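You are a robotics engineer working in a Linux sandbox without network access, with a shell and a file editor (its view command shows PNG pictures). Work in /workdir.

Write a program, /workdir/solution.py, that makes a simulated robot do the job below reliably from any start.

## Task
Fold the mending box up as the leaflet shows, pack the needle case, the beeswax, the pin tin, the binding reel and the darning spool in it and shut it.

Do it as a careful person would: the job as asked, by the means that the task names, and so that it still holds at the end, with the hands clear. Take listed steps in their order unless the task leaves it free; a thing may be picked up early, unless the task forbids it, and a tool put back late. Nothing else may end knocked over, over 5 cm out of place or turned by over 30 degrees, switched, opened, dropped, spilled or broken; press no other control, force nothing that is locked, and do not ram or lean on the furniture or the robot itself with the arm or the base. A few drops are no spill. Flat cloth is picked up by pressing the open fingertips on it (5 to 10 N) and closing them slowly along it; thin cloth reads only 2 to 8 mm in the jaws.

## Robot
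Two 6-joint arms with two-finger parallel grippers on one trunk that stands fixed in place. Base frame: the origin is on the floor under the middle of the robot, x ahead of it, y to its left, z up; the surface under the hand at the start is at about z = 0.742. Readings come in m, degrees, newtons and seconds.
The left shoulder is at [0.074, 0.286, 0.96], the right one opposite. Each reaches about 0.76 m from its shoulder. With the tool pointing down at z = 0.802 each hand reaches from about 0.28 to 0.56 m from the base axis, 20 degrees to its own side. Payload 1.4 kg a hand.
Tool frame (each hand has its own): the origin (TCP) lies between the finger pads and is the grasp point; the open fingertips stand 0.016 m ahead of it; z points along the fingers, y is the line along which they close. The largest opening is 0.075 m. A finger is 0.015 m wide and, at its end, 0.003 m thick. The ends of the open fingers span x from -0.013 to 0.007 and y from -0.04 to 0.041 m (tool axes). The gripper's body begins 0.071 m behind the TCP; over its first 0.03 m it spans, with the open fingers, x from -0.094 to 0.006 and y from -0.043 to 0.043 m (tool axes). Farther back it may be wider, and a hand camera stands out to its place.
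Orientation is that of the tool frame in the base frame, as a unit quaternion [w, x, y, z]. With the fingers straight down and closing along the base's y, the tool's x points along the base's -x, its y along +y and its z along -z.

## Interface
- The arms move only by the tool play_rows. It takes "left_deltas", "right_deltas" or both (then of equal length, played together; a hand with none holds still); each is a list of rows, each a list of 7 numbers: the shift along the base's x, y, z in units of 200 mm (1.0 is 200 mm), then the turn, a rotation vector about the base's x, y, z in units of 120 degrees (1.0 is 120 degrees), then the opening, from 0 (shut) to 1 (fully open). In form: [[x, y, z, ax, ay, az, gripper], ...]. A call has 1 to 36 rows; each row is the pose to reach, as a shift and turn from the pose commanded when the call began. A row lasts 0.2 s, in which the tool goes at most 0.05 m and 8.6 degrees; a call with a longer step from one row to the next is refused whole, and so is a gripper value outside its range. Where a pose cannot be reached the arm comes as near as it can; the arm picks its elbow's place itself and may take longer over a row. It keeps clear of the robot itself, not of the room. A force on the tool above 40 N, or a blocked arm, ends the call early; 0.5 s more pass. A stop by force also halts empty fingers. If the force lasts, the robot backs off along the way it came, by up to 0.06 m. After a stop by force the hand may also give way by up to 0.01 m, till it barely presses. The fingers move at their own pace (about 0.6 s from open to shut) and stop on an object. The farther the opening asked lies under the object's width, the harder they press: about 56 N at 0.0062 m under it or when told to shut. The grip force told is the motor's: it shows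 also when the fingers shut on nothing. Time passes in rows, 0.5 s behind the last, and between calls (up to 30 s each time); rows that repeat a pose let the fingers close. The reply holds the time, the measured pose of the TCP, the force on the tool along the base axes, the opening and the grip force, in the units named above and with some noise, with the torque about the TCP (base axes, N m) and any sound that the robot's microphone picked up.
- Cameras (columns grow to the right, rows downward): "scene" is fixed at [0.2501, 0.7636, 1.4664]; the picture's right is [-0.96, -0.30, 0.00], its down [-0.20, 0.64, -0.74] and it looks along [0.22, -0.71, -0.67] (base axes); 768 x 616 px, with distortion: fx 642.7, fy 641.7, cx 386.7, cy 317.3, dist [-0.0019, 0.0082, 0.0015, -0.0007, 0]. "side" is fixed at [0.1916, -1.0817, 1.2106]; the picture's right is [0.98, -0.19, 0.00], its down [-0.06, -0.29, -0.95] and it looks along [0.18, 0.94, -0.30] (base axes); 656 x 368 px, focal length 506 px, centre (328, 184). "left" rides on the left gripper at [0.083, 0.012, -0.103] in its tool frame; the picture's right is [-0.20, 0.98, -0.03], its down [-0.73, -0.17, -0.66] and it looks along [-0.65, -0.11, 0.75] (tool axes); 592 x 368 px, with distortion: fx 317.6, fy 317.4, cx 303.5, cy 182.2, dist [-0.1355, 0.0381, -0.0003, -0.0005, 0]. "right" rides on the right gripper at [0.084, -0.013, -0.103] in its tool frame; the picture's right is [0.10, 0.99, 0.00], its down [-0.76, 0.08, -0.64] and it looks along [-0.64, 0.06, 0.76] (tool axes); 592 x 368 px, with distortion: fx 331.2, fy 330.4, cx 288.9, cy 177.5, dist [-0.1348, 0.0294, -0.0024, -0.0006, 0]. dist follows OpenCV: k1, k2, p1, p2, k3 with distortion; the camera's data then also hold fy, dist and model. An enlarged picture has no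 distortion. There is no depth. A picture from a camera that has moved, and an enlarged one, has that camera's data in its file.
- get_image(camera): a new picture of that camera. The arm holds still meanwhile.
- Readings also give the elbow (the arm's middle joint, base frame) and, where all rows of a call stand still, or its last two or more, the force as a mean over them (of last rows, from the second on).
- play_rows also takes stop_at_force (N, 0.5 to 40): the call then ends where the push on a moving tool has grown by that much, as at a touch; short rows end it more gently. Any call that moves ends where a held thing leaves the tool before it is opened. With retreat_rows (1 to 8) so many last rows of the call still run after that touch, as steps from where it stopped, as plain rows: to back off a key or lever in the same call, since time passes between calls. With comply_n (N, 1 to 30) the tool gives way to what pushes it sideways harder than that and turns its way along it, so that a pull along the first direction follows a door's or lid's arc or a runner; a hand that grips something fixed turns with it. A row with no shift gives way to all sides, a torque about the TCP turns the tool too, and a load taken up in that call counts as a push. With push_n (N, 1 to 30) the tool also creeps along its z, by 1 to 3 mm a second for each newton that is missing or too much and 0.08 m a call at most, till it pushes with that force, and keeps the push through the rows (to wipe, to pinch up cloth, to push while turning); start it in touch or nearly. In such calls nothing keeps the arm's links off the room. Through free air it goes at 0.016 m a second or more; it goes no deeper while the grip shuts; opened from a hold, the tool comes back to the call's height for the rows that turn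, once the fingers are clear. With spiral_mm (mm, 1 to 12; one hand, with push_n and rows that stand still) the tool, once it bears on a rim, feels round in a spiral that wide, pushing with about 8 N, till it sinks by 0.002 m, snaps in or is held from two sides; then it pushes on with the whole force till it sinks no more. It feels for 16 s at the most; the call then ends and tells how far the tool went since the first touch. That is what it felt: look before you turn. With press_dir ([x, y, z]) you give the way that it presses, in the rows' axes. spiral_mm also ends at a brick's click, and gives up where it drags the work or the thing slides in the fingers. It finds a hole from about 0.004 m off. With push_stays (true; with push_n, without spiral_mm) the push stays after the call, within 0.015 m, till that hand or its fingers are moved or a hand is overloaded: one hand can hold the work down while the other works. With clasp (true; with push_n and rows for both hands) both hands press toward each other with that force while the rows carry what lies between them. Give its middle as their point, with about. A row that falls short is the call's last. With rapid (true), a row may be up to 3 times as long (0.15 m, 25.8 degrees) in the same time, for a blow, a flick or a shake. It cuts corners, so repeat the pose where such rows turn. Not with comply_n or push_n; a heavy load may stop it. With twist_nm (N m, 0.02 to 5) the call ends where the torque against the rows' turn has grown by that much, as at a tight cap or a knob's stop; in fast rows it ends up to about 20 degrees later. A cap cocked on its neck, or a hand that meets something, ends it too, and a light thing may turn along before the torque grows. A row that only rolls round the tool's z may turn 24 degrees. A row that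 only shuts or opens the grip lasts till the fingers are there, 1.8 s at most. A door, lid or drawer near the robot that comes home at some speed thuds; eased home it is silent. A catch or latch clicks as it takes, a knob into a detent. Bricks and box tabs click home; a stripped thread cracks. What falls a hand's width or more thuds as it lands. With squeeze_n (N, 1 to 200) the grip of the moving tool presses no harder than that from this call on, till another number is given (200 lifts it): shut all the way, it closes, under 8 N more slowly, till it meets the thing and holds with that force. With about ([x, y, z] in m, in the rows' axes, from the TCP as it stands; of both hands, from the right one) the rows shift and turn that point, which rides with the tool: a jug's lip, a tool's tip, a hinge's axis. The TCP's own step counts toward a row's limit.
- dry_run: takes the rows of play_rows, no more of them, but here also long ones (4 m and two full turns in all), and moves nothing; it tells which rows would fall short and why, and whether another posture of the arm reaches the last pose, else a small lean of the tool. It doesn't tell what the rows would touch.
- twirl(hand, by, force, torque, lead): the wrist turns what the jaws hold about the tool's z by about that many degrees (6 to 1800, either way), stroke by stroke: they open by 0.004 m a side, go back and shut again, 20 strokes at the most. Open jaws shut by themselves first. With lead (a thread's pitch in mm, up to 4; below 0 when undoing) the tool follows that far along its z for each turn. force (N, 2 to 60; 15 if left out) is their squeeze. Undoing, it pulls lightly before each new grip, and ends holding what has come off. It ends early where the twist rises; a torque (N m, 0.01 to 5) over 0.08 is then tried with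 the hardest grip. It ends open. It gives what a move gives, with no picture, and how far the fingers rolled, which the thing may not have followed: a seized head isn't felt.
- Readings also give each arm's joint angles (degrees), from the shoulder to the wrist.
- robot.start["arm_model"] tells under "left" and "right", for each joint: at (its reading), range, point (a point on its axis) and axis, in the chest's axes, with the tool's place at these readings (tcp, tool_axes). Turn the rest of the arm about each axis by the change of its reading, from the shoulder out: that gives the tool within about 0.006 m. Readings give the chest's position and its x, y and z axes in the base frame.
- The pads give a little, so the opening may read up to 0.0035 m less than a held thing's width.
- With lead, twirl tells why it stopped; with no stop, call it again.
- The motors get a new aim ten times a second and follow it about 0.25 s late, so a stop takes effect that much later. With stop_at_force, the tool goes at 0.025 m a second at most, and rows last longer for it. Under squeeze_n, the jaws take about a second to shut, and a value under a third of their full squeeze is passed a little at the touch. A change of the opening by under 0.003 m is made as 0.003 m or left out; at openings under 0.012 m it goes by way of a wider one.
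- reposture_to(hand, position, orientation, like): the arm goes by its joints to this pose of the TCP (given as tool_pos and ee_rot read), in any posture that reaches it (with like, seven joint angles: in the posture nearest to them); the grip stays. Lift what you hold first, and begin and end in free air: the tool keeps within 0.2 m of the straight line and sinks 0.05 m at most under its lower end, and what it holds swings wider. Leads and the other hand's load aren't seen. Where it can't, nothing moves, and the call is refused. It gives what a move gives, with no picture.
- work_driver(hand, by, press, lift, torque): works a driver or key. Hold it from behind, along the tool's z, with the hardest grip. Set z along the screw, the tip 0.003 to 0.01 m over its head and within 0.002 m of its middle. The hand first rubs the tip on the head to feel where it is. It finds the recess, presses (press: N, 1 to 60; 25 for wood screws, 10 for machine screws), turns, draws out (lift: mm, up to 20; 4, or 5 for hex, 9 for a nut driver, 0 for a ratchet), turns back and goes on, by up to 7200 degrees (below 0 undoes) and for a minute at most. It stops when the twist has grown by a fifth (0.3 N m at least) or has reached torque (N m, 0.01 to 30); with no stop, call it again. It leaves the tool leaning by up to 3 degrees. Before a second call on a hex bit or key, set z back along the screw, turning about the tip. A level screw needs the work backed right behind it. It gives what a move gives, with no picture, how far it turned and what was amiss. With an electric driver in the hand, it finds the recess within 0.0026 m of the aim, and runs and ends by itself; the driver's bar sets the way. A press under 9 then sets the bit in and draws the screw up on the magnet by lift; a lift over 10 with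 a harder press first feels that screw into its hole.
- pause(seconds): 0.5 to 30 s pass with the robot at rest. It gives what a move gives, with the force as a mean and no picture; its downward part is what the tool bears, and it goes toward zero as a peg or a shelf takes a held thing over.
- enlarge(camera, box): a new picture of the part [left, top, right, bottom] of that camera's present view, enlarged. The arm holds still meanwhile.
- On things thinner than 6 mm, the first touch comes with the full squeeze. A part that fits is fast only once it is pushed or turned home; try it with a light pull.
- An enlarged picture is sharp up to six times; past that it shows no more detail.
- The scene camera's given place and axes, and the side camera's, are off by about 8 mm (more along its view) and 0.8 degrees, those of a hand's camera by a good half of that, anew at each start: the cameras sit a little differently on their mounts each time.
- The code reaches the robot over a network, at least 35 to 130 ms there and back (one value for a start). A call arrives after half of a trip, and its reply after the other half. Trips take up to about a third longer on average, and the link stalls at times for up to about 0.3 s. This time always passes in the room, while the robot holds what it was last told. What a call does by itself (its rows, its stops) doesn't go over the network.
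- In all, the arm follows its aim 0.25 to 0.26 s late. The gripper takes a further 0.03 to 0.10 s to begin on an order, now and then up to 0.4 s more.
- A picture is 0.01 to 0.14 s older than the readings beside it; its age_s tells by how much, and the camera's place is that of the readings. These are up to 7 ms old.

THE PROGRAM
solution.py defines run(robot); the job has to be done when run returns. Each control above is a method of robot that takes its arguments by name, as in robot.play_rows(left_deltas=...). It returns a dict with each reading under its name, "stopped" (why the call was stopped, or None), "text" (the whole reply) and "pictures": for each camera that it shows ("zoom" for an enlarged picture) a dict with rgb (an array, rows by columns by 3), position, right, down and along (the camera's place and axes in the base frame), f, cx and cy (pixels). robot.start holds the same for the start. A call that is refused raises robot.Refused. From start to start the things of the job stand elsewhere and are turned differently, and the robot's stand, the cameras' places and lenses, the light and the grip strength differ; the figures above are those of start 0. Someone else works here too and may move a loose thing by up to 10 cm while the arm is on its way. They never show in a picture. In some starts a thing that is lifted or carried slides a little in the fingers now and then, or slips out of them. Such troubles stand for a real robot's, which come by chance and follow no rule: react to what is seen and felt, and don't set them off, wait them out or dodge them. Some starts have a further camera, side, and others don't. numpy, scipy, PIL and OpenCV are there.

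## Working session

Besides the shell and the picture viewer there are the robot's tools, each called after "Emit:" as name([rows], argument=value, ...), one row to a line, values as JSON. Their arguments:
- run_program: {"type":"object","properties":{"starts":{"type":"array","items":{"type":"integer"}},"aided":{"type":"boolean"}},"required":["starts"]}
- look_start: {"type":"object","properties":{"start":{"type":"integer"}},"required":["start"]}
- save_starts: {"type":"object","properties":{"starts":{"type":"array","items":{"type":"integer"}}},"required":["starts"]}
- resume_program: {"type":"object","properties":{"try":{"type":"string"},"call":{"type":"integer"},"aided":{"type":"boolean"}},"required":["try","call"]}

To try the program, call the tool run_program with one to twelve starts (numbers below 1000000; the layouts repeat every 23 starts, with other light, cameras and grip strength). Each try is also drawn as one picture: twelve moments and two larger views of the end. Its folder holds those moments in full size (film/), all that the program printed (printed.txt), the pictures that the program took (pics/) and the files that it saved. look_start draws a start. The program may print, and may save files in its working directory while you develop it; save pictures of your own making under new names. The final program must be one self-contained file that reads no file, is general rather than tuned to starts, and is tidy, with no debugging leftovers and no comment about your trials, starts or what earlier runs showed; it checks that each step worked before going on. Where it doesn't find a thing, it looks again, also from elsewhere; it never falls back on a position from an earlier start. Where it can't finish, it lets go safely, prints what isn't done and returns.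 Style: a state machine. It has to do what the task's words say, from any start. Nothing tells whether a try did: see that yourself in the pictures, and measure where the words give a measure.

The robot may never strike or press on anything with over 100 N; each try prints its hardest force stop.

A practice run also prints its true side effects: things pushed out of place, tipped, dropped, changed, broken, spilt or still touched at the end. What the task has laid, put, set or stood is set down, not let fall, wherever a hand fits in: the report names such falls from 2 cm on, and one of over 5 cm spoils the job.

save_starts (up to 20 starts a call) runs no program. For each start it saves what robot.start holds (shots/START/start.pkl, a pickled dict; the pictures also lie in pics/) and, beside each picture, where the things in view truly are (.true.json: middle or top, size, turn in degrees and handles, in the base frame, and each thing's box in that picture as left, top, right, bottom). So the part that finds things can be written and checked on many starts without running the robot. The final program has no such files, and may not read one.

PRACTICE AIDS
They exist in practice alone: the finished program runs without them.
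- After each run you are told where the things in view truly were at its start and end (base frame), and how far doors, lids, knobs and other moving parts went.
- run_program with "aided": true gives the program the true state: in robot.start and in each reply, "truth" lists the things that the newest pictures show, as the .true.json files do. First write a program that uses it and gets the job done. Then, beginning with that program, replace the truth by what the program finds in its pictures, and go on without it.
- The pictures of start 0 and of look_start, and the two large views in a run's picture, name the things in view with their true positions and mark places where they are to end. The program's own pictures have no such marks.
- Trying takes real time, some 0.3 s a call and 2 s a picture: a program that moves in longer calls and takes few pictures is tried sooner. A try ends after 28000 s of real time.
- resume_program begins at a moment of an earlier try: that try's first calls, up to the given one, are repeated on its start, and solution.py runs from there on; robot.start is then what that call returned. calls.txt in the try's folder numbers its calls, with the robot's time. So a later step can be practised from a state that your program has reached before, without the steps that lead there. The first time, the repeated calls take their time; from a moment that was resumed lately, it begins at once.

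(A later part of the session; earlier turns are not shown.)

```bash
cd /workdir && ls && wc -l src/*.py solution.py
```

```text
__pycache__
ba.py
build.sh
dev.py
dry.py
feas.py
flat.py
kfit.py
kfit2.py
kfit3.py
kp.py
last.sh
mk.sh
mock.py
mont.py
old
pics
plot.py
rect.py
runs
shots
solution.py
src
start0
t1.py
t2.py
top.py
tr.py
why.py
   258 src/arm.py
    84 src/base.py
   241 src/bench.py
    17 src/c.py
   115 src/carton.py
    59 src/debug.py
     4 src/e.py
   102 src/plan.py
     6 src/r.py
    17 src/steps0.py
   146 src/track.py
    43 src/vision.py
   282 src/ways.py
   130 src/x.py
  1347 solution.py
  2851 total
```

```bash
cd /workdir && cat src/base.py src/carton.py src/vision.py src/c.py
```

```text
import itertools
import math
from collections import namedtuple

import numpy as np
import cv2
from scipy.optimize import least_squares
from scipy.spatial.distance import cdist
from scipy.spatial.transform import Rotation as Rot

DEG = math.pi / 180
MM = 0.001
UP = np.array([0.0, 0.0, 1.0])


def vec(*a):
    return np.array(a, float)


def unit(v):
    v = np.asarray(v, float)
    return v / np.linalg.norm(v)


def rot(v):
    """Rotation matrix of a rotation vector."""
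    return cv2.Rodrigues(np.asarray(v, float))[0]


def rotvec(R):
    return Rot.from_matrix(R).as_rotvec()


def pose(R=None, p=(0, 0, 0)):
    T = np.eye(4)
    if R is not None:
        T[:3, :3] = R
    T[:3, 3] = p
    return T


def inv(T):
    return pose(T[:3, :3].T, -T[:3, :3].T @ T[:3, 3])


def apply(T, P):
    return np.asarray(P, float) @ T[:3, :3].T + T[:3, 3]


def turn_about(point, axis, angle):
    R = rot(np.asarray(axis, float) * angle)
    return pose(R, point - R @ point)


def blend(A, B, t):
    return pose(rot(rotvec(B[:3, :3] @ A[:3, :3].T) * t) @ A[:3, :3], A[:3, 3] + t * (B[:3, 3] - A[:3, 3]))


def apart(A, B):
    """Distance and angle between two poses."""
    return np.linalg.norm(A[:3, 3] - B[:3, 3]), np.linalg.norm(rotvec(B[:3, :3] @ A[:3, :3].T))


def shifted(T, d):
    return pose(T[:3, :3], T[:3, 3] + np.asarray(d, float))


def aimed(z, x):
    """Tool orientation with the fingers along z and the camera side as near to x as can be."""
    z, x = unit(z), np.asarray(x, float)
    x = unit(x - z * (z @ x))
    return np.column_stack([x, np.cross(z, x), z])


def heading(T):
    return math.atan2(T[1, 0], T[0, 0])


def wrap(angle):
    return (angle + math.pi) % (2 * math.pi) - math.pi


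class Stuck(Exception):
    """A step cannot be carried out as things stand."""


# ---------------------------------------------------------------------------------------------
# The carton: rigid panels on creases. Flat coordinates in mm: x to the right, y toward the lid.
# ---------------------------------------------------------------------------------------------

THICK = 3 * MM
HALF_W, HALF_D, WALL = 91.5, 76.55, 43.3
PANELS = {}


def add_panel(name, parent, hinge, away, outline, creases):
    """`creases` numbers the sides of the outline that are folds rather than cuts."""
    PANELS[name] = dict(parent=parent, hinge=vec(*hinge, 0) * MM, axis=np.cross(vec(*away, 0), UP),
                        outline=np.array(outline, float) * MM, creases=creases)


def add_pair(name, parent, hinge, away, outline, creases):
    for side, m in (('L', vec(-1, 1)), ('R', vec(1, 1))):
        add_panel(name + side, parent if parent in PANELS else parent + side, hinge * m, away * m, outline * m, creases)


def mirrored(*half):
    return list(half) + [(-x, y) for x, y in reversed(half)]


add_panel('floor', None, (0, 0), (0, 1), mirrored((91.5, -76.55), (91.5, 76.55)), (0, 1, 2, 3))
add_pair('side', 'floor', (91.5, 0), (1, 0), [(91.5, -73.2), (134.9, -73.2), (134.9, 73.2), (91.5, 73.2)], (0, 2, 3))
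add_pair('ear', 'side', (114, -73.2), (0, -1), [(94.8, -73.2), (94.8, -130), (123, -130), (133, -109.8), (133, -73.2)], (4,))
add_pair('rear', 'side', (114, 73.2), (0, 1), [(133, 73.2), (133, 103.5), (123, 124), (95, 124), (95, 73.2)], (4,))
add_panel('front', 'floor', (0, -76.55), (0, -1), mirrored((93.1, -119.8), (93.1, -76.55)), (1, 3))
add_panel('top', 'front', (0, -119.8), (0, -1), mirrored((89.3, -126.5), (89.3, -119.8)), (1, 3))
add_panel('inner', 'top', (0, -126.5), (0, -1),
          mirrored((32.7, -168.4), (35.2, -171.4), (65.6, -171.4), (68.1, -168.4), (85.8, -168.4), (89.3, -126.5)), (5,))
add_panel('back', 'floor', (0, 76.55), (0, 1), mirrored((91.9, 76.55), (91.9, 119.7)), (1, 3))
add_panel('lid', 'back', (0, 119.7), (0, 1), mirrored((88.4, 119.7), (88.4, 263.2)), (0, 1, 2, 3))
add_pair('wing', 'lid', (87, 191), (1, 0), [(88.4, 126.3), (95.3, 128.3), (101.1, 132.3), (108.2, 140), (115.4, 150.9),
                                            (122.3, 164.9), (122.3, 243), (88.4, 256.2)], (7,))
add_panel('flap', 'lid', (0, 263.2), (0, 1), mirrored((82.8, 263.2), (70.6, 298.4)), (3,))
SLOT = np.array([(32.2, -72.9), (32.2, -68.4), (68.6, -68.4), (68.6, -72.9)]) * MM
NAMES = list(PANELS)


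def cut_points(spacing=4 * MM):
    """Points along all cut edges, with their outward normals and their panel's number."""
    found = []
    loops = [(i, p['outline'], p['creases'], 1) for i, p in enumerate(PANELS.values())]
    for index, outline, creases, outward in loops + [(0, SLOT * (m, 1), (), -1) for m in (1, -1)]:
        sense = outward * np.sign(cv2.contourArea(outline.astype(np.float32), True))
        for k, (a, b) in enumerate(zip(outline, np.roll(outline, -1, 0))):
            length = np.linalg.norm(b - a)
            if k not in creases and length > 6 * MM:
                t = (b - a) / length
                for s in np.linspace(2.5 * MM, length - 2.5 * MM, int(length / spacing)):
                    found.append([*(a + s * t), 0, sense * t[1], -sense * t[0], 0, index])
    found = np.array(found)
    return found[:, :3], found[:, 3:6], found[:, 6].astype(int)


CUT_AT, CUT_OUT, CUT_OF = cut_points()


def within(polygon, P):
    a, b = polygon, np.roll(polygon, -1, 0)
    x, y = P[:, :1], P[:, 1:2]
    spans = (a[:, 1] > y) != (b[:, 1] > y)
    return (spans & (x < a[:, 0] + (y - a[:, 1]) * (b[:, 0] - a[:, 0]) / (b[:, 1] - a[:, 1] + 1e-12))).sum(1) % 2 == 1


class Carton:
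    """The pose of the floor's middle, and each crease's angle in degrees."""

    def __init__(self, T, angles=None):
        self.T = T
        self.angles = dict.fromkeys(NAMES[1:], 0.0)
        self.angles.update(angles or {})
        frames = {'floor': T}
        for name in NAMES[1:]:
            p = PANELS[name]
            frames[name] = frames[p['parent']] @ turn_about(p['hinge'], p['axis'], self.angles[name] * DEG)
        self.frame = frames
        self.stack = np.array(list(frames.values()))

    def __getitem__(self, name):
        return self.angles[name]

    def bent(self, **angles):
        return Carton(self.T, {**self.angles, **angles})

    def placed(self, T):
        return Carton(T, self.angles)

    def at(self, x, y, z=0.0, panel='floor'):
        return apply(self.frame[panel], vec(x, y, z) * MM)

    def along(self, x, y, z=0.0, panel='floor'):
        return self.frame[panel][:3, :3] @ vec(x, y, z)

    def carry(self, index, flat):
        """Where flat points on the numbered panels are."""
        F = self.stack[index]
        return np.einsum('nij,nj->ni', F[:, :3, :3], flat) + F[:, :3, 3]

    def hides(self, eye, P, own):
        """Which points lie behind another panel than their own."""
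        hidden = np.zeros(len(P), bool)
        for i, panel in enumerate(PANELS.values()):
            back = inv(self.stack[i])
            e, Q = apply(back, eye), apply(back, P)
            face = np.sign(e[2]) * THICK / 2
            k = np.where(((Q[:, 2] - face) * np.sign(e[2]) < -0.6 * MM) & (own != i))[0]
            if len(k):
                hit = Q[k] + (e - Q[k]) * ((face - Q[k, 2]) / (e[2] - Q[k, 2]))[:, None]
                hidden[k] |= within(panel['outline'], hit)
        return hidden


class View:
    """A picture with its lens and the camera's pose (x right, y down, z along)."""

    def __init__(self, pic):
        self.rgb = np.asarray(pic['rgb'])
        self.h, self.w = self.rgb.shape[:2]
        axes = np.column_stack([pic['right'], pic['down'], pic['along']])
        self.T = pose(Rot.from_matrix(axes).as_matrix(), pic['position'])
        self.f = vec(pic['f'], pic.get('fy', pic['f']))
        self.c = vec(pic['cx'], pic['cy']) - 0.5
        self.dist = np.array(pic.get('dist', np.zeros(5)), float)

    def project(self, P, T=None):
        """Pixels of points; nan for those outside the lens's field."""
        T = self.T if T is None else T
        Q = (np.asarray(P, float) - T[:3, 3]) @ T[:3, :3]
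        z = np.where(Q[..., 2] > 0.01, Q[..., 2], np.nan)
        x, y = Q[..., 0] / z, Q[..., 1] / z
        k1, k2, p1, p2, k3 = self.dist
        r = x * x + y * y
        g = np.where(r < 2.5, 1 + r * (k1 + r * (k2 + r * k3)), np.nan)
        u = x * g + 2 * p1 * x * y + p2 * (r + 2 * x * x)
        v = y * g + p1 * (r + 2 * y * y) + 2 * p2 * x * y
        return np.stack([u, v], -1) * self.f + self.c

    def rays(self, U):
        K = np.array([[self.f[0], 0, self.c[0]], [0, self.f[1], self.c[1]], [0, 0, 1]])
        xy = cv2.undistortPoints(np.asarray(U, float).reshape(-1, 1, 2), K, self.dist).reshape(-1, 2)
        return np.c_[xy, np.ones(len(xy))] @ self.T[:3, :3].T

    def inside(self, U, margin=3):
        return (U[..., 0] > margin) & (U[..., 0] < self.w - 1 - margin) & (U[..., 1] > margin) & (U[..., 1] < self.h - 1 - margin)


def sample(image, U):
    """Bilinear values of an image at pixels of any shape; 0 outside."""
    flat = np.nan_to_num(U.reshape(-1, 2), nan=-9).astype(np.float32)
    n = len(flat)
    flat = np.vstack([flat, np.zeros((1024 - n % 1024, 2), np.float32)]).reshape(-1, 1024, 2)
    out = cv2.remap(image, flat, None, cv2.INTER_LINEAR)
    return out.reshape((-1,) + image.shape[2:])[:n].reshape(U.shape[:-1] + image.shape[2:])

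def run(robot):
    b = Planner(spy(robot)); D = {}
    try:
        b.find_blank(); D['truth'] = {t['name']: t for t in robot.start['truth']}
        D['wide'] = {n: b.fixed_shot(n) for n in sorted(b.fixed)[::-1]}; D['truth'].update(SPY.truth); D['box'] = b.box
        its = [t for n, t in D['truth'].items() if n in ('needle case', 'beeswax', 'pin tin', 'binding reel', 'darning spool')]
        P = np.array([t['centre'] for t in its])
        D['zoom'] = {n: b.fixed_shot(n, np.vstack([P + .04, P - .04])) for n in b.fixed}
        for a in b.arms: b.calibrate(a)
        save(b, 'cal'); D['hand'] = []
        for a, p, d in [(b.right, P.mean(0), .3)] + [(b.right, p, .2) for p in P[:3]] + [(b.left, vec(.38, .4, .74), .4)]:
            q = b.vantage(a, p, d); b.park(b.other(a))
            if q is not None: b.travel(a, q); D['hand'].append((b.hand_shot(a), SPY.truth))
    except Exception:
        import traceback; log(traceback.format_exc()[-900:])
    pickle.dump(plain(D), open('data.pkl', 'wb'))
```

Emit:
run_program(starts=[92,93,94,95,96,97,99,100,108,113,114,102], aided=true)

```text
start 92: the program ran to its end; ended at 93 s after 59 calls; force stops 0; side effects: none; picture: runs/043_start92/film.png
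truly, at the start (base frame, m): mending box middle [0.393, 0.149, 0.744], turned -24.0 degrees; needle case middle [0.455, -0.146, 0.759], turned -168.0 degrees; mending box inside top [0.394, 0.15, 0.745], turned -24.0 degrees; beeswax middle [0.452, -0.228, 0.761], turned 29.0 degrees; pin tin middle [0.549, -0.106, 0.761], turned 166.0 degrees; binding reel middle [0.601, -0.211, 0.762], turned 114.0 degrees; darning spool middle [0.553, -0.208, 0.765], turned -119.0 degrees; mending box front wall middle [0.354, 0.059, 0.744], turned to -0.0 degrees (shut 90.0, open 0.0); mending box wall top middle [0.344, 0.036, 0.744], turned to -0.0 degrees (shut 90.0, open 0.0); mending box inner wall middle [0.334, 0.013, 0.744], turned to 0.0 degrees (shut 90.0, open 0.0); mending box left front ear middle [0.25, 0.102, 0.744], turned to -0.0 degrees (shut 90.0, open 0.0); mending box left side middle [0.29, 0.194, 0.744], turned to 0.0 degrees (shut 90.0, open 0.0); mending box right front ear middle [0.457, 0.012, 0.744], turned to -0.0 degrees (shut 90.0, open 0.0); mending box right side middle [0.497, 0.103, 0.744], turned to 0.0 degrees (shut 90.0, open 0.0); mending box back wall middle [0.433, 0.239, 0.744], turned to -0.0 degrees (shut 90.0, open 0.0); notions board middle [0.524, -0.178, 0.747], turned -101.0 degrees
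truly, at the end (base frame, m): mending box middle [0.393, 0.149, 0.744], turned -24.0 degrees; needle case middle [0.455, -0.146, 0.759], turned -168.0 degrees; mending box inside top [0.394, 0.15, 0.745], turned -24.0 degrees; beeswax middle [0.452, -0.228, 0.761], turned 29.0 degrees; pin tin middle [0.549, -0.106, 0.761], turned 166.0 degrees; binding reel middle [0.601, -0.211, 0.762], turned 114.0 degrees; darning spool middle [0.553, -0.208, 0.765], turned -119.0 degrees; mending box left lid wing middle [0.376, 0.368, 0.744], turned to 0.0 degrees (shut 90.0, open 0.0); mending box left back ear middle [0.329, 0.283, 0.744], turned to 0.0 degrees (shut 90.0, open 0.0); mending box left side middle [0.29, 0.194, 0.744], turned to 0.0 degrees (shut 90.0, open 0.0); mending box lid middle [0.47, 0.324, 0.744], turned to 0.0 degrees (shut 90.0, open 0.0)
truly, parts that move: mending box front wall turns from 90 (shut) to 0 (open) degrees: -0 at the start, -0 to -0 on the way, -0 at the end; mending box wall top turns from 90 (shut) to 0 (open) degrees: -0 at the start, -0 to -0 on the way, -0 at the end; mending box inner wall turns from 90 (shut) to 0 (open) degrees: 0 at the start, 0 to 0 on the way, 0 at the end; mending box left front ear turns from 90 (shut) to 0 (open) degrees: -0 at the start, -0 to -0 on the way, -0 at the end; mending box left side turns from 90 (shut) to 0 (open) degrees: 0 at the start, 0 to 0 on the way, 0 at the end; mending box right front ear turns from 90 (shut) to 0 (open) degrees: -0 at the start, -0 to -0 on the way, -0 at the end; mending box right side turns from 90 (shut) to 0 (open) degrees: 0 at the start, 0 to 0 on the way, 0 at the end; mending box back wall turns from 90 (shut) to 0 (open) degrees: -0 at the start, -0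 to -0 on the way, -0 at the end

start 93: the program ran to its end; ended at 91 s after 59 calls; force stops 0; side effects: none; picture: runs/043_start93/film.png
truly, at the start (base frame, m): mending box middle [0.425, 0.214, 0.738], turned -47.0 degrees; needle case middle [0.459, -0.127, 0.755], turned -149.0 degrees; mending box inside top [0.427, 0.215, 0.739], turned -47.0 degrees; beeswax middle [0.55, -0.17, 0.756], turned -160.0 degrees; pin tin middle [0.466, -0.257, 0.757], turned -167.0 degrees; binding reel middle [0.387, -0.276, 0.755], turned -175.0 degrees; darning spool middle [0.426, -0.221, 0.759], turned -54.0 degrees; notions board middle [0.459, -0.215, 0.741], turned 142.0 degrees; mending box inner wall middle [0.317, 0.113, 0.738], turned to 0.0 degrees (shut 90.0, open 0.0); mending box wall top middle [0.335, 0.13, 0.738], turned to -0.0 degrees (shut 90.0, open 0.0); mending box front wall middle [0.353, 0.147, 0.738], turned to -0.0 degrees (shut 90.0, open 0.0); mending box left front ear middle [0.275, 0.228, 0.738], turned to -0.0 degrees (shut 90.0, open 0.0); mending box right front ear middle [0.429, 0.063, 0.738], turned to -0.0 degrees (shut 90.0, open 0.0); mending box left side middle [0.348, 0.297, 0.738], turned to 0.0 degrees (shut 90.0, open 0.0); mending box right side middle [0.502, 0.131, 0.738], turned to 0.0 degrees (shut 90.0, open 0.0); mending box back wall middle [0.497, 0.281, 0.738], turned to -0.0 degrees (shut 90.0, open 0.0)
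truly, at the end (base frame, m): mending box middle [0.425, 0.214, 0.738], turned -47.0 degrees; needle case middle [0.459, -0.127, 0.755], turned -149.0 degrees; mending box inside top [0.427, 0.215, 0.739], turned -47.0 degrees; beeswax middle [0.55, -0.17, 0.756], turned -160.0 degrees; pin tin middle [0.466, -0.257, 0.757], turned -167.0 degrees; binding reel middle [0.387, -0.276, 0.755], turned -175.0 degrees; darning spool middle [0.426, -0.221, 0.759], turned -54.0 degrees; mending box left side middle [0.348, 0.297, 0.738], turned to 0.0 degrees (shut 90.0, open 0.0); mending box left front ear middle [0.275, 0.228, 0.738], turned to -0.0 degrees (shut 90.0, open 0.0); mending box left back ear middle [0.42, 0.363, 0.738], turned to 0.0 degrees (shut 90.0, open 0.0); notions board middle [0.459, -0.215, 0.741], turned 142.0 degrees; mending box left lid wing middle [0.497, 0.421, 0.738], turned to 0.0 degrees (shut 90.0, open 0.0)
truly, parts that move: mending box inner wall turns from 90 (shut) to 0 (open) degrees: 0 at the start, 0 to 0 on the way, 0 at the end; mending box wall top turns from 90 (shut) to 0 (open) degrees: -0 at the start, -0 to -0 on the way, -0 at the end; mending box front wall turns from 90 (shut) to 0 (open) degrees: -0 at the start, -0 to -0 on the way, -0 at the end; mending box left front ear turns from 90 (shut) to 0 (open) degrees: -0 at the start, -0 to -0 on the way, -0 at the end; mending box right front ear turns from 90 (shut) to 0 (open) degrees: -0 at the start, -0 to -0 on the way, -0 at the end; mending box left side turns from 90 (shut) to 0 (open) degrees: 0 at the start, 0 to 0 on the way, 0 at the end; mending box right side turns from 90 (shut) to 0 (open) degrees: 0 at the start, 0 to 0 on the way, 0 at the end; mending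 box back wall turns from 90 (shut) to 0 (open) degrees: -0 at the start, -0 to -0 on the way, -0 at the end

start 94: the program ran to its end; ended at 85 s after 59 calls; force stops 0; side effects: none; picture: runs/043_start94/film.png
truly, at the start (base frame, m): mending box middle [0.414, 0.161, 0.747], turned -82.0 degrees; needle case middle [0.581, -0.021, 0.763], turned 46.0 degrees; mending box inside top [0.416, 0.161, 0.749], turned -82.0 degrees; beeswax middle [0.478, -0.058, 0.764], turned -92.0 degrees; pin tin middle [0.568, -0.206, 0.764], turned -148.0 degrees; binding reel middle [0.56, -0.127, 0.764], turned -40.0 degrees; darning spool middle [0.475, -0.13, 0.768], turned 173.0 degrees; mending box front wall middle [0.317, 0.147, 0.747], turned to -0.0 degrees (shut 90.0, open 0.0); mending box wall top middle [0.292, 0.144, 0.747], turned to -0.0 degrees (shut 90.0, open 0.0); mending box inner wall middle [0.268, 0.14, 0.747], turned to -0.0 degrees (shut 90.0, open 0.0); mending box right front ear middle [0.331, 0.035, 0.747], turned to -0.0 degrees (shut 90.0, open 0.0); mending box left front ear middle [0.299, 0.259, 0.747], turned to -0.0 degrees (shut 90.0, open 0.0); notions board middle [0.54, -0.107, 0.75], turned -171.0 degrees; mending box right side middle [0.43, 0.049, 0.747], turned to 0.0 degrees (shut 90.0, open 0.0); mending box left side middle [0.398, 0.273, 0.747], turned to 0.0 degrees (shut 90.0, open 0.0); mending box back wall middle [0.511, 0.175, 0.747], turned to -0.0 degrees (shut 90.0, open 0.0)
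truly, at the end (base frame, m): mending box middle [0.414, 0.161, 0.747], turned -82.0 degrees; needle case middle [0.581, -0.021, 0.763], turned 46.0 degrees; mending box inside top [0.416, 0.161, 0.749], turned -82.0 degrees; beeswax middle [0.478, -0.058, 0.764], turned -92.0 degrees; pin tin middle [0.568, -0.206, 0.764], turned -148.0 degrees; binding reel middle [0.56, -0.127, 0.764], turned -40.0 degrees; darning spool middle [0.475, -0.13, 0.768], turned 173.0 degrees; mending box left front ear middle [0.299, 0.259, 0.747], turned to -0.0 degrees (shut 90.0, open 0.0)
truly, parts that move: mending box front wall turns from 90 (shut) to 0 (open) degrees: -0 at the start, -0 to -0 on the way, -0 at the end; mending box wall top turns from 90 (shut) to 0 (open) degrees: -0 at the start, -0 to -0 on the way, -0 at the end; mending box inner wall turns from 90 (shut) to 0 (open) degrees: -0 at the start, -0 to -0 on the way, -0 at the end; mending box right front ear turns from 90 (shut) to 0 (open) degrees: -0 at the start, -0 to -0 on the way, -0 at the end; mending box left front ear turns from 90 (shut) to 0 (open) degrees: -0 at the start, -0 to -0 on the way, -0 at the end; mending box right side turns from 90 (shut) to 0 (open) degrees: 0 at the start, 0 to 0 on the way, 0 at the end; mending box left side turns from 90 (shut) to 0 (open) degrees: 0 at the start, 0 to 0 on the way, 0 at the end; mending box back wall turns from 90 (shut) to 0 (open) degrees: -0 at the start, -0 to -0 on the way, -0 at the end

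start 95: the program ran to its end; ended at 90 s after 59 calls; force stops 0; side effects: none; picture: runs/043_start95/film.png
truly, at the start (base frame, m): mending box middle [0.521, 0.168, 0.736], turned 2.0 degrees; needle case middle [0.527, -0.095, 0.752], turned 167.0 degrees; mending box inside top [0.521, 0.17, 0.737], turned 2.0 degrees; beeswax middle [0.573, -0.188, 0.754], turned -68.0 degrees; pin tin middle [0.375, -0.163, 0.754], turned -6.0 degrees; binding reel middle [0.472, -0.232, 0.753], turned 135.0 degrees; darning spool middle [0.439, -0.115, 0.759], turned -66.0 degrees; mending box left front ear middle [0.412, 0.063, 0.736], turned to -0.0 degrees (shut 90.0, open 0.0); mending box left side middle [0.407, 0.164, 0.736], turned to 0.0 degrees (shut 90.0, open 0.0); mending box left back ear middle [0.404, 0.261, 0.736], turned to 0.0 degrees (shut 90.0, open 0.0); mending box front wall middle [0.525, 0.07, 0.736], turned to -0.0 degrees (shut 90.0, open 0.0); mending box wall top middle [0.526, 0.045, 0.736], turned to -0.0 degrees (shut 90.0, open 0.0); mending box inner wall middle [0.526, 0.021, 0.736], turned to 0.0 degrees (shut 90.0, open 0.0); mending box left lid wing middle [0.41, 0.358, 0.736], turned to 0.0 degrees (shut 90.0, open 0.0); mending box back wall middle [0.517, 0.266, 0.736], turned to -0.0 degrees (shut 90.0, open 0.0); notions board middle [0.486, -0.16, 0.739], turned 91.0 degrees
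truly, at the end (base frame, m): mending box middle [0.521, 0.168, 0.736], turned 2.0 degrees; needle case middle [0.527, -0.095, 0.752], turned 167.0 degrees; mending box inside top [0.521, 0.17, 0.737], turned 2.0 degrees; beeswax middle [0.573, -0.188, 0.754], turned -68.0 degrees; pin tin middle [0.375, -0.163, 0.754], turned -6.0 degrees; binding reel middle [0.472, -0.232, 0.753], turned 135.0 degrees; darning spool middle [0.439, -0.115, 0.759], turned -66.0 degrees; mending box left lid wing middle [0.41, 0.358, 0.736], turned to 0.0 degrees (shut 90.0, open 0.0); mending box left back ear middle [0.404, 0.261, 0.736], turned to 0.0 degrees (shut 90.0, open 0.0)
truly, parts that move: mending box left front ear turns from 90 (shut) to 0 (open) degrees: -0 at the start, -0 to -0 on the way, -0 at the end; mending box left side turns from 90 (shut) to 0 (open) degrees: 0 at the start, 0 to 0 on the way, 0 at the end; mending box left back ear turns from 90 (shut) to 0 (open) degrees: 0 at the start, 0 to 0 on the way, 0 at the end; mending box front wall turns from 90 (shut) to 0 (open) degrees: -0 at the start, -0 to -0 on the way, -0 at the end; mending box wall top turns from 90 (shut) to 0 (open) degrees: -0 at the start, -0 to -0 on the way, -0 at the end; mending box inner wall turns from 90 (shut) to 0 (open) degrees: 0 at the start, 0 to 0 on the way, 0 at the end; mending box left lid wing turns from 90 (shut) to 0 (open) degrees: 0 at the start, 0 to 0 on the way, 0 at the end; mending box back wall turns from 90 (shut) to 0 (open) degrees: -0 at the start, -0 to -0 on the way, -0 at the end

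start 96: the program ran to its end; ended at 84 s after 62 calls; force stops 0; side effects: none; picture: runs/043_start96/film.png
truly, at the start (base frame, m): mending box middle [0.367, 0.274, 0.735], turned 1.0 degrees; needle case middle [0.273, -0.091, 0.752], turned 73.0 degrees; mending box inside top [0.367, 0.275, 0.737], turned 1.0 degrees; beeswax middle [0.277, -0.023, 0.753], turned -98.0 degrees; pin tin middle [0.341, -0.011, 0.753], turned 164.0 degrees; binding reel middle [0.41, -0.056, 0.752], turned 134.0 degrees; darning spool middle [0.352, -0.092, 0.757], turned -117.0 degrees; notions board middle [0.332, -0.057, 0.738], turned -95.0 degrees; mending box front wall middle [0.369, 0.175, 0.735], turned to -0.0 degrees (shut 90.0, open 0.0); mending box wall top middle [0.369, 0.15, 0.735], turned to -0.0 degrees (shut 90.0, open 0.0); mending box left front ear middle [0.256, 0.171, 0.735], turned to -0.0 degrees (shut 90.0, open 0.0); mending box inner wall middle [0.37, 0.126, 0.735], turned to 0.0 degrees (shut 90.0, open 0.0); mending box left side middle [0.254, 0.272, 0.735], turned to 0.0 degrees (shut 90.0, open 0.0); mending box right front ear middle [0.482, 0.175, 0.735], turned to -0.0 degrees (shut 90.0, open 0.0); mending box right side middle [0.481, 0.275, 0.735], turned to 0.0 degrees (shut 90.0, open 0.0); mending box back wall middle [0.366, 0.372, 0.735], turned to -0.0 degrees (shut 90.0, open 0.0)
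truly, at the end (base frame, m): mending box middle [0.367, 0.274, 0.735], turned 1.0 degrees; needle case middle [0.273, -0.091, 0.752], turned 73.0 degrees; mending box inside top [0.367, 0.275, 0.737], turned 1.0 degrees; beeswax middle [0.277, -0.023, 0.753], turned -98.0 degrees; pin tin middle [0.341, -0.011, 0.753], turned 164.0 degrees; binding reel middle [0.41, -0.056, 0.752], turned 134.0 degrees; darning spool middle [0.352, -0.092, 0.757], turned -117.0 degrees; mending box left lid wing middle [0.261, 0.466, 0.735], turned to 0.0 degrees (shut 90.0, open 0.0); mending box left back ear middle [0.253, 0.369, 0.735], turned to 0.0 degrees (shut 90.0, open 0.0); mending box lid middle [0.364, 0.465, 0.735], turned to 0.0 degrees (shut 90.0, open 0.0); mending box left side middle [0.254, 0.272, 0.735], turned to 0.0 degrees (shut 90.0, open 0.0); mending box lid flap middle [0.363, 0.553, 0.735], turned to 0.0 degrees (shut 90.0, open 0.0); mending box back wall middle [0.366, 0.372, 0.735], turned to -0.0 degrees (shut 90.0, open 0.0); mending box left front ear middle [0.256, 0.171, 0.735], turned to -0.0 degrees (shut 90.0, open 0.0); mending box right lid wing middle [0.468, 0.469, 0.735], turned to 0.0 degrees (shut 90.0, open 0.0); mending box right back ear middle [0.479, 0.373, 0.735], turned to 0.0 degrees (shut 90.0, open 0.0)
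truly, parts that move: mending box front wall turns from 90 (shut) to 0 (open) degrees: -0 at the start, -0 to -0 on the way, -0 at the end; mending box wall top turns from 90 (shut) to 0 (open) degrees: -0 at the start, -0 to -0 on the way, -0 at the end; mending box left front ear turns from 90 (shut) to 0 (open) degrees: -0 at the start, -0 to -0 on the way, -0 at the end; mending box inner wall turns from 90 (shut) to 0 (open) degrees: 0 at the start, 0 to 0 on the way, 0 at the end; mending box left side turns from 90 (shut) to 0 (open) degrees: 0 at the start, 0 to 0 on the way, 0 at the end; mending box right front ear turns from 90 (shut) to 0 (open) degrees: -0 at the start, -0 to -0 on the way, -0 at the end; mending box right side turns from 90 (shut) to 0 (open) degrees: 0 at the start, 0 to 0 on the way, 0 at the end; mending box back wall turns from 90 (shut) to 0 (open) degrees: -0 at the start, -0 to -0 on the way, -0 at the end

start 97: the program ran to its end; ended at 84 s after 62 calls; force stops 0; side effects: none; picture: runs/043_start97/film.png
truly, at the start (base frame, m): mending box middle [0.474, 0.218, 0.745], turned 27.0 degrees; needle case middle [0.493, -0.106, 0.762], turned -141.0 degrees; mending box inside top [0.473, 0.219, 0.747], turned 27.0 degrees; beeswax middle [0.534, -0.01, 0.764], turned 18.0 degrees; pin tin middle [0.614, -0.088, 0.763], turned 70.0 degrees; binding reel middle [0.604, -0.172, 0.764], turned 165.0 degrees; darning spool middle [0.537, -0.165, 0.77], turned -41.0 degrees; mending box left side middle [0.374, 0.165, 0.745], turned to 0.0 degrees (shut 90.0, open 0.0); mending box left back ear middle [0.329, 0.252, 0.745], turned to 0.0 degrees (shut 90.0, open 0.0); mending box left front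 ear middle [0.42, 0.076, 0.745], turned to -0.0 degrees (shut 90.0, open 0.0); notions board middle [0.563, -0.106, 0.749], turned -136.0 degrees; mending box left lid wing middle [0.293, 0.342, 0.745], turned to 0.0 degrees (shut 90.0, open 0.0); mending box back wall middle [0.429, 0.305, 0.745], turned to -0.0 degrees (shut 90.0, open 0.0); mending box front wall middle [0.519, 0.13, 0.745], turned to -0.0 degrees (shut 90.0, open 0.0); mending box wall top middle [0.531, 0.108, 0.745], turned to -0.0 degrees (shut 90.0, open 0.0); mending box inner wall middle [0.542, 0.086, 0.745], turned to 0.0 degrees (shut 90.0, open 0.0)
truly, at the end (base frame, m): mending box middle [0.474, 0.218, 0.745], turned 27.0 degrees; needle case middle [0.493, -0.106, 0.762], turned -141.0 degrees; mending box inside top [0.473, 0.219, 0.747], turned 27.0 degrees; beeswax middle [0.534, -0.01, 0.764], turned 18.0 degrees; pin tin middle [0.614, -0.088, 0.763], turned 70.0 degrees; binding reel middle [0.604, -0.172, 0.764], turned 165.0 degrees; darning spool middle [0.537, -0.165, 0.77], turned -41.0 degrees; mending box left back ear middle [0.329, 0.252, 0.745], turned to 0.0 degrees (shut 90.0, open 0.0); mending box left lid wing middle [0.293, 0.342, 0.745], turned to 0.0 degrees (shut 90.0, open 0.0); mending box left side middle [0.374, 0.165, 0.745], turned to 0.0 degrees (shut 90.0, open 0.0); mending box back wall middle [0.429, 0.305, 0.745], turned to -0.0 degrees (shut 90.0, open 0.0); mending box lid middle [0.386, 0.387, 0.745], turned to 0.0 degrees (shut 90.0, open 0.0); mending box left front ear middle [0.42, 0.076, 0.745], turned to -0.0 degrees (shut 90.0, open 0.0); mending box lid flap middle [0.345, 0.466, 0.745], turned to 0.0 degrees (shut 90.0, open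 0.0); mending box front wall middle [0.519, 0.13, 0.745], turned to -0.0 degrees (shut 90.0, open 0.0); mending box wall top middle [0.531, 0.108, 0.745], turned to -0.0 degrees (shut 90.0, open 0.0)
truly, parts that move: mending box left side turns from 90 (shut) to 0 (open) degrees: 0 at the start, 0 to 0 on the way, 0 at the end; mending box left back ear turns from 90 (shut) to 0 (open) degrees: 0 at the start, 0 to 0 on the way, 0 at the end; mending box left front ear turns from 90 (shut) to 0 (open) degrees: -0 at the start, -0 to -0 on the way, -0 at the end; mending box left lid wing turns from 90 (shut) to 0 (open) degrees: 0 at the start, 0 to 0 on the way, 0 at the end; mending box back wall turns from 90 (shut) to 0 (open) degrees: -0 at the start, -0 to -0 on the way, -0 at the end; mending box front wall turns from 90 (shut) to 0 (open) degrees: -0 at the start, -0 to -0 on the way, -0 at the end; mending box wall top turns from 90 (shut) to 0 (open) degrees: -0 at the start, -0 to -0 on the way, -0 at the end; mending box inner wall turns from 90 (shut) to 0 (open) degrees: 0 at the start, 0 to 0 on the way, 0 at the end

start 99: the program ran to its end; ended at 89 s after 71 calls; force stops 0; side effects: none; picture: runs/043_start99/film.png
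truly, at the start (base frame, m): mending box middle [0.267, 0.282, 0.731], turned -81.0 degrees; needle case middle [0.397, -0.044, 0.748], turned -69.0 degrees; mending box inside top [0.268, 0.282, 0.733], turned -81.0 degrees; beeswax middle [0.364, 0.012, 0.749], turned 110.0 degrees; pin tin middle [0.454, 0.056, 0.749], turned -2.0 degrees; binding reel middle [0.54, 0.004, 0.749], turned -17.0 degrees; darning spool middle [0.476, -0.018, 0.755], turned -37.0 degrees; mending box back wall middle [0.364, 0.297, 0.731], turned to 0.0 degrees (shut 90.0, open 0.0); mending box right back ear middle [0.381, 0.186, 0.731], turned to 0.0 degrees (shut 90.0, open 0.0); mending box lid middle [0.456, 0.312, 0.731], turned to 0.0 degrees (shut 90.0, open 0.0); mending box right side middle [0.284, 0.17, 0.731], turned to 0.0 degrees (shut 90.0, open 0.0); mending box left back ear middle [0.346, 0.409, 0.731], turned to 0.0 degrees (shut 90.0, open 0.0); mending box right lid wing middle [0.474, 0.21, 0.731], turned to 0.0 degrees (shut 90.0, open 0.0); mending box left side middle [0.249, 0.394, 0.731], turned to -0.0 degrees (shut 90.0, open 0.0); mending box left lid wing middle [0.443, 0.414, 0.731], turned to 0.0 degrees (shut 90.0, open 0.0); mending box front wall middle [0.17, 0.267, 0.731], turned to -0.0 degrees (shut 90.0, open 0.0)
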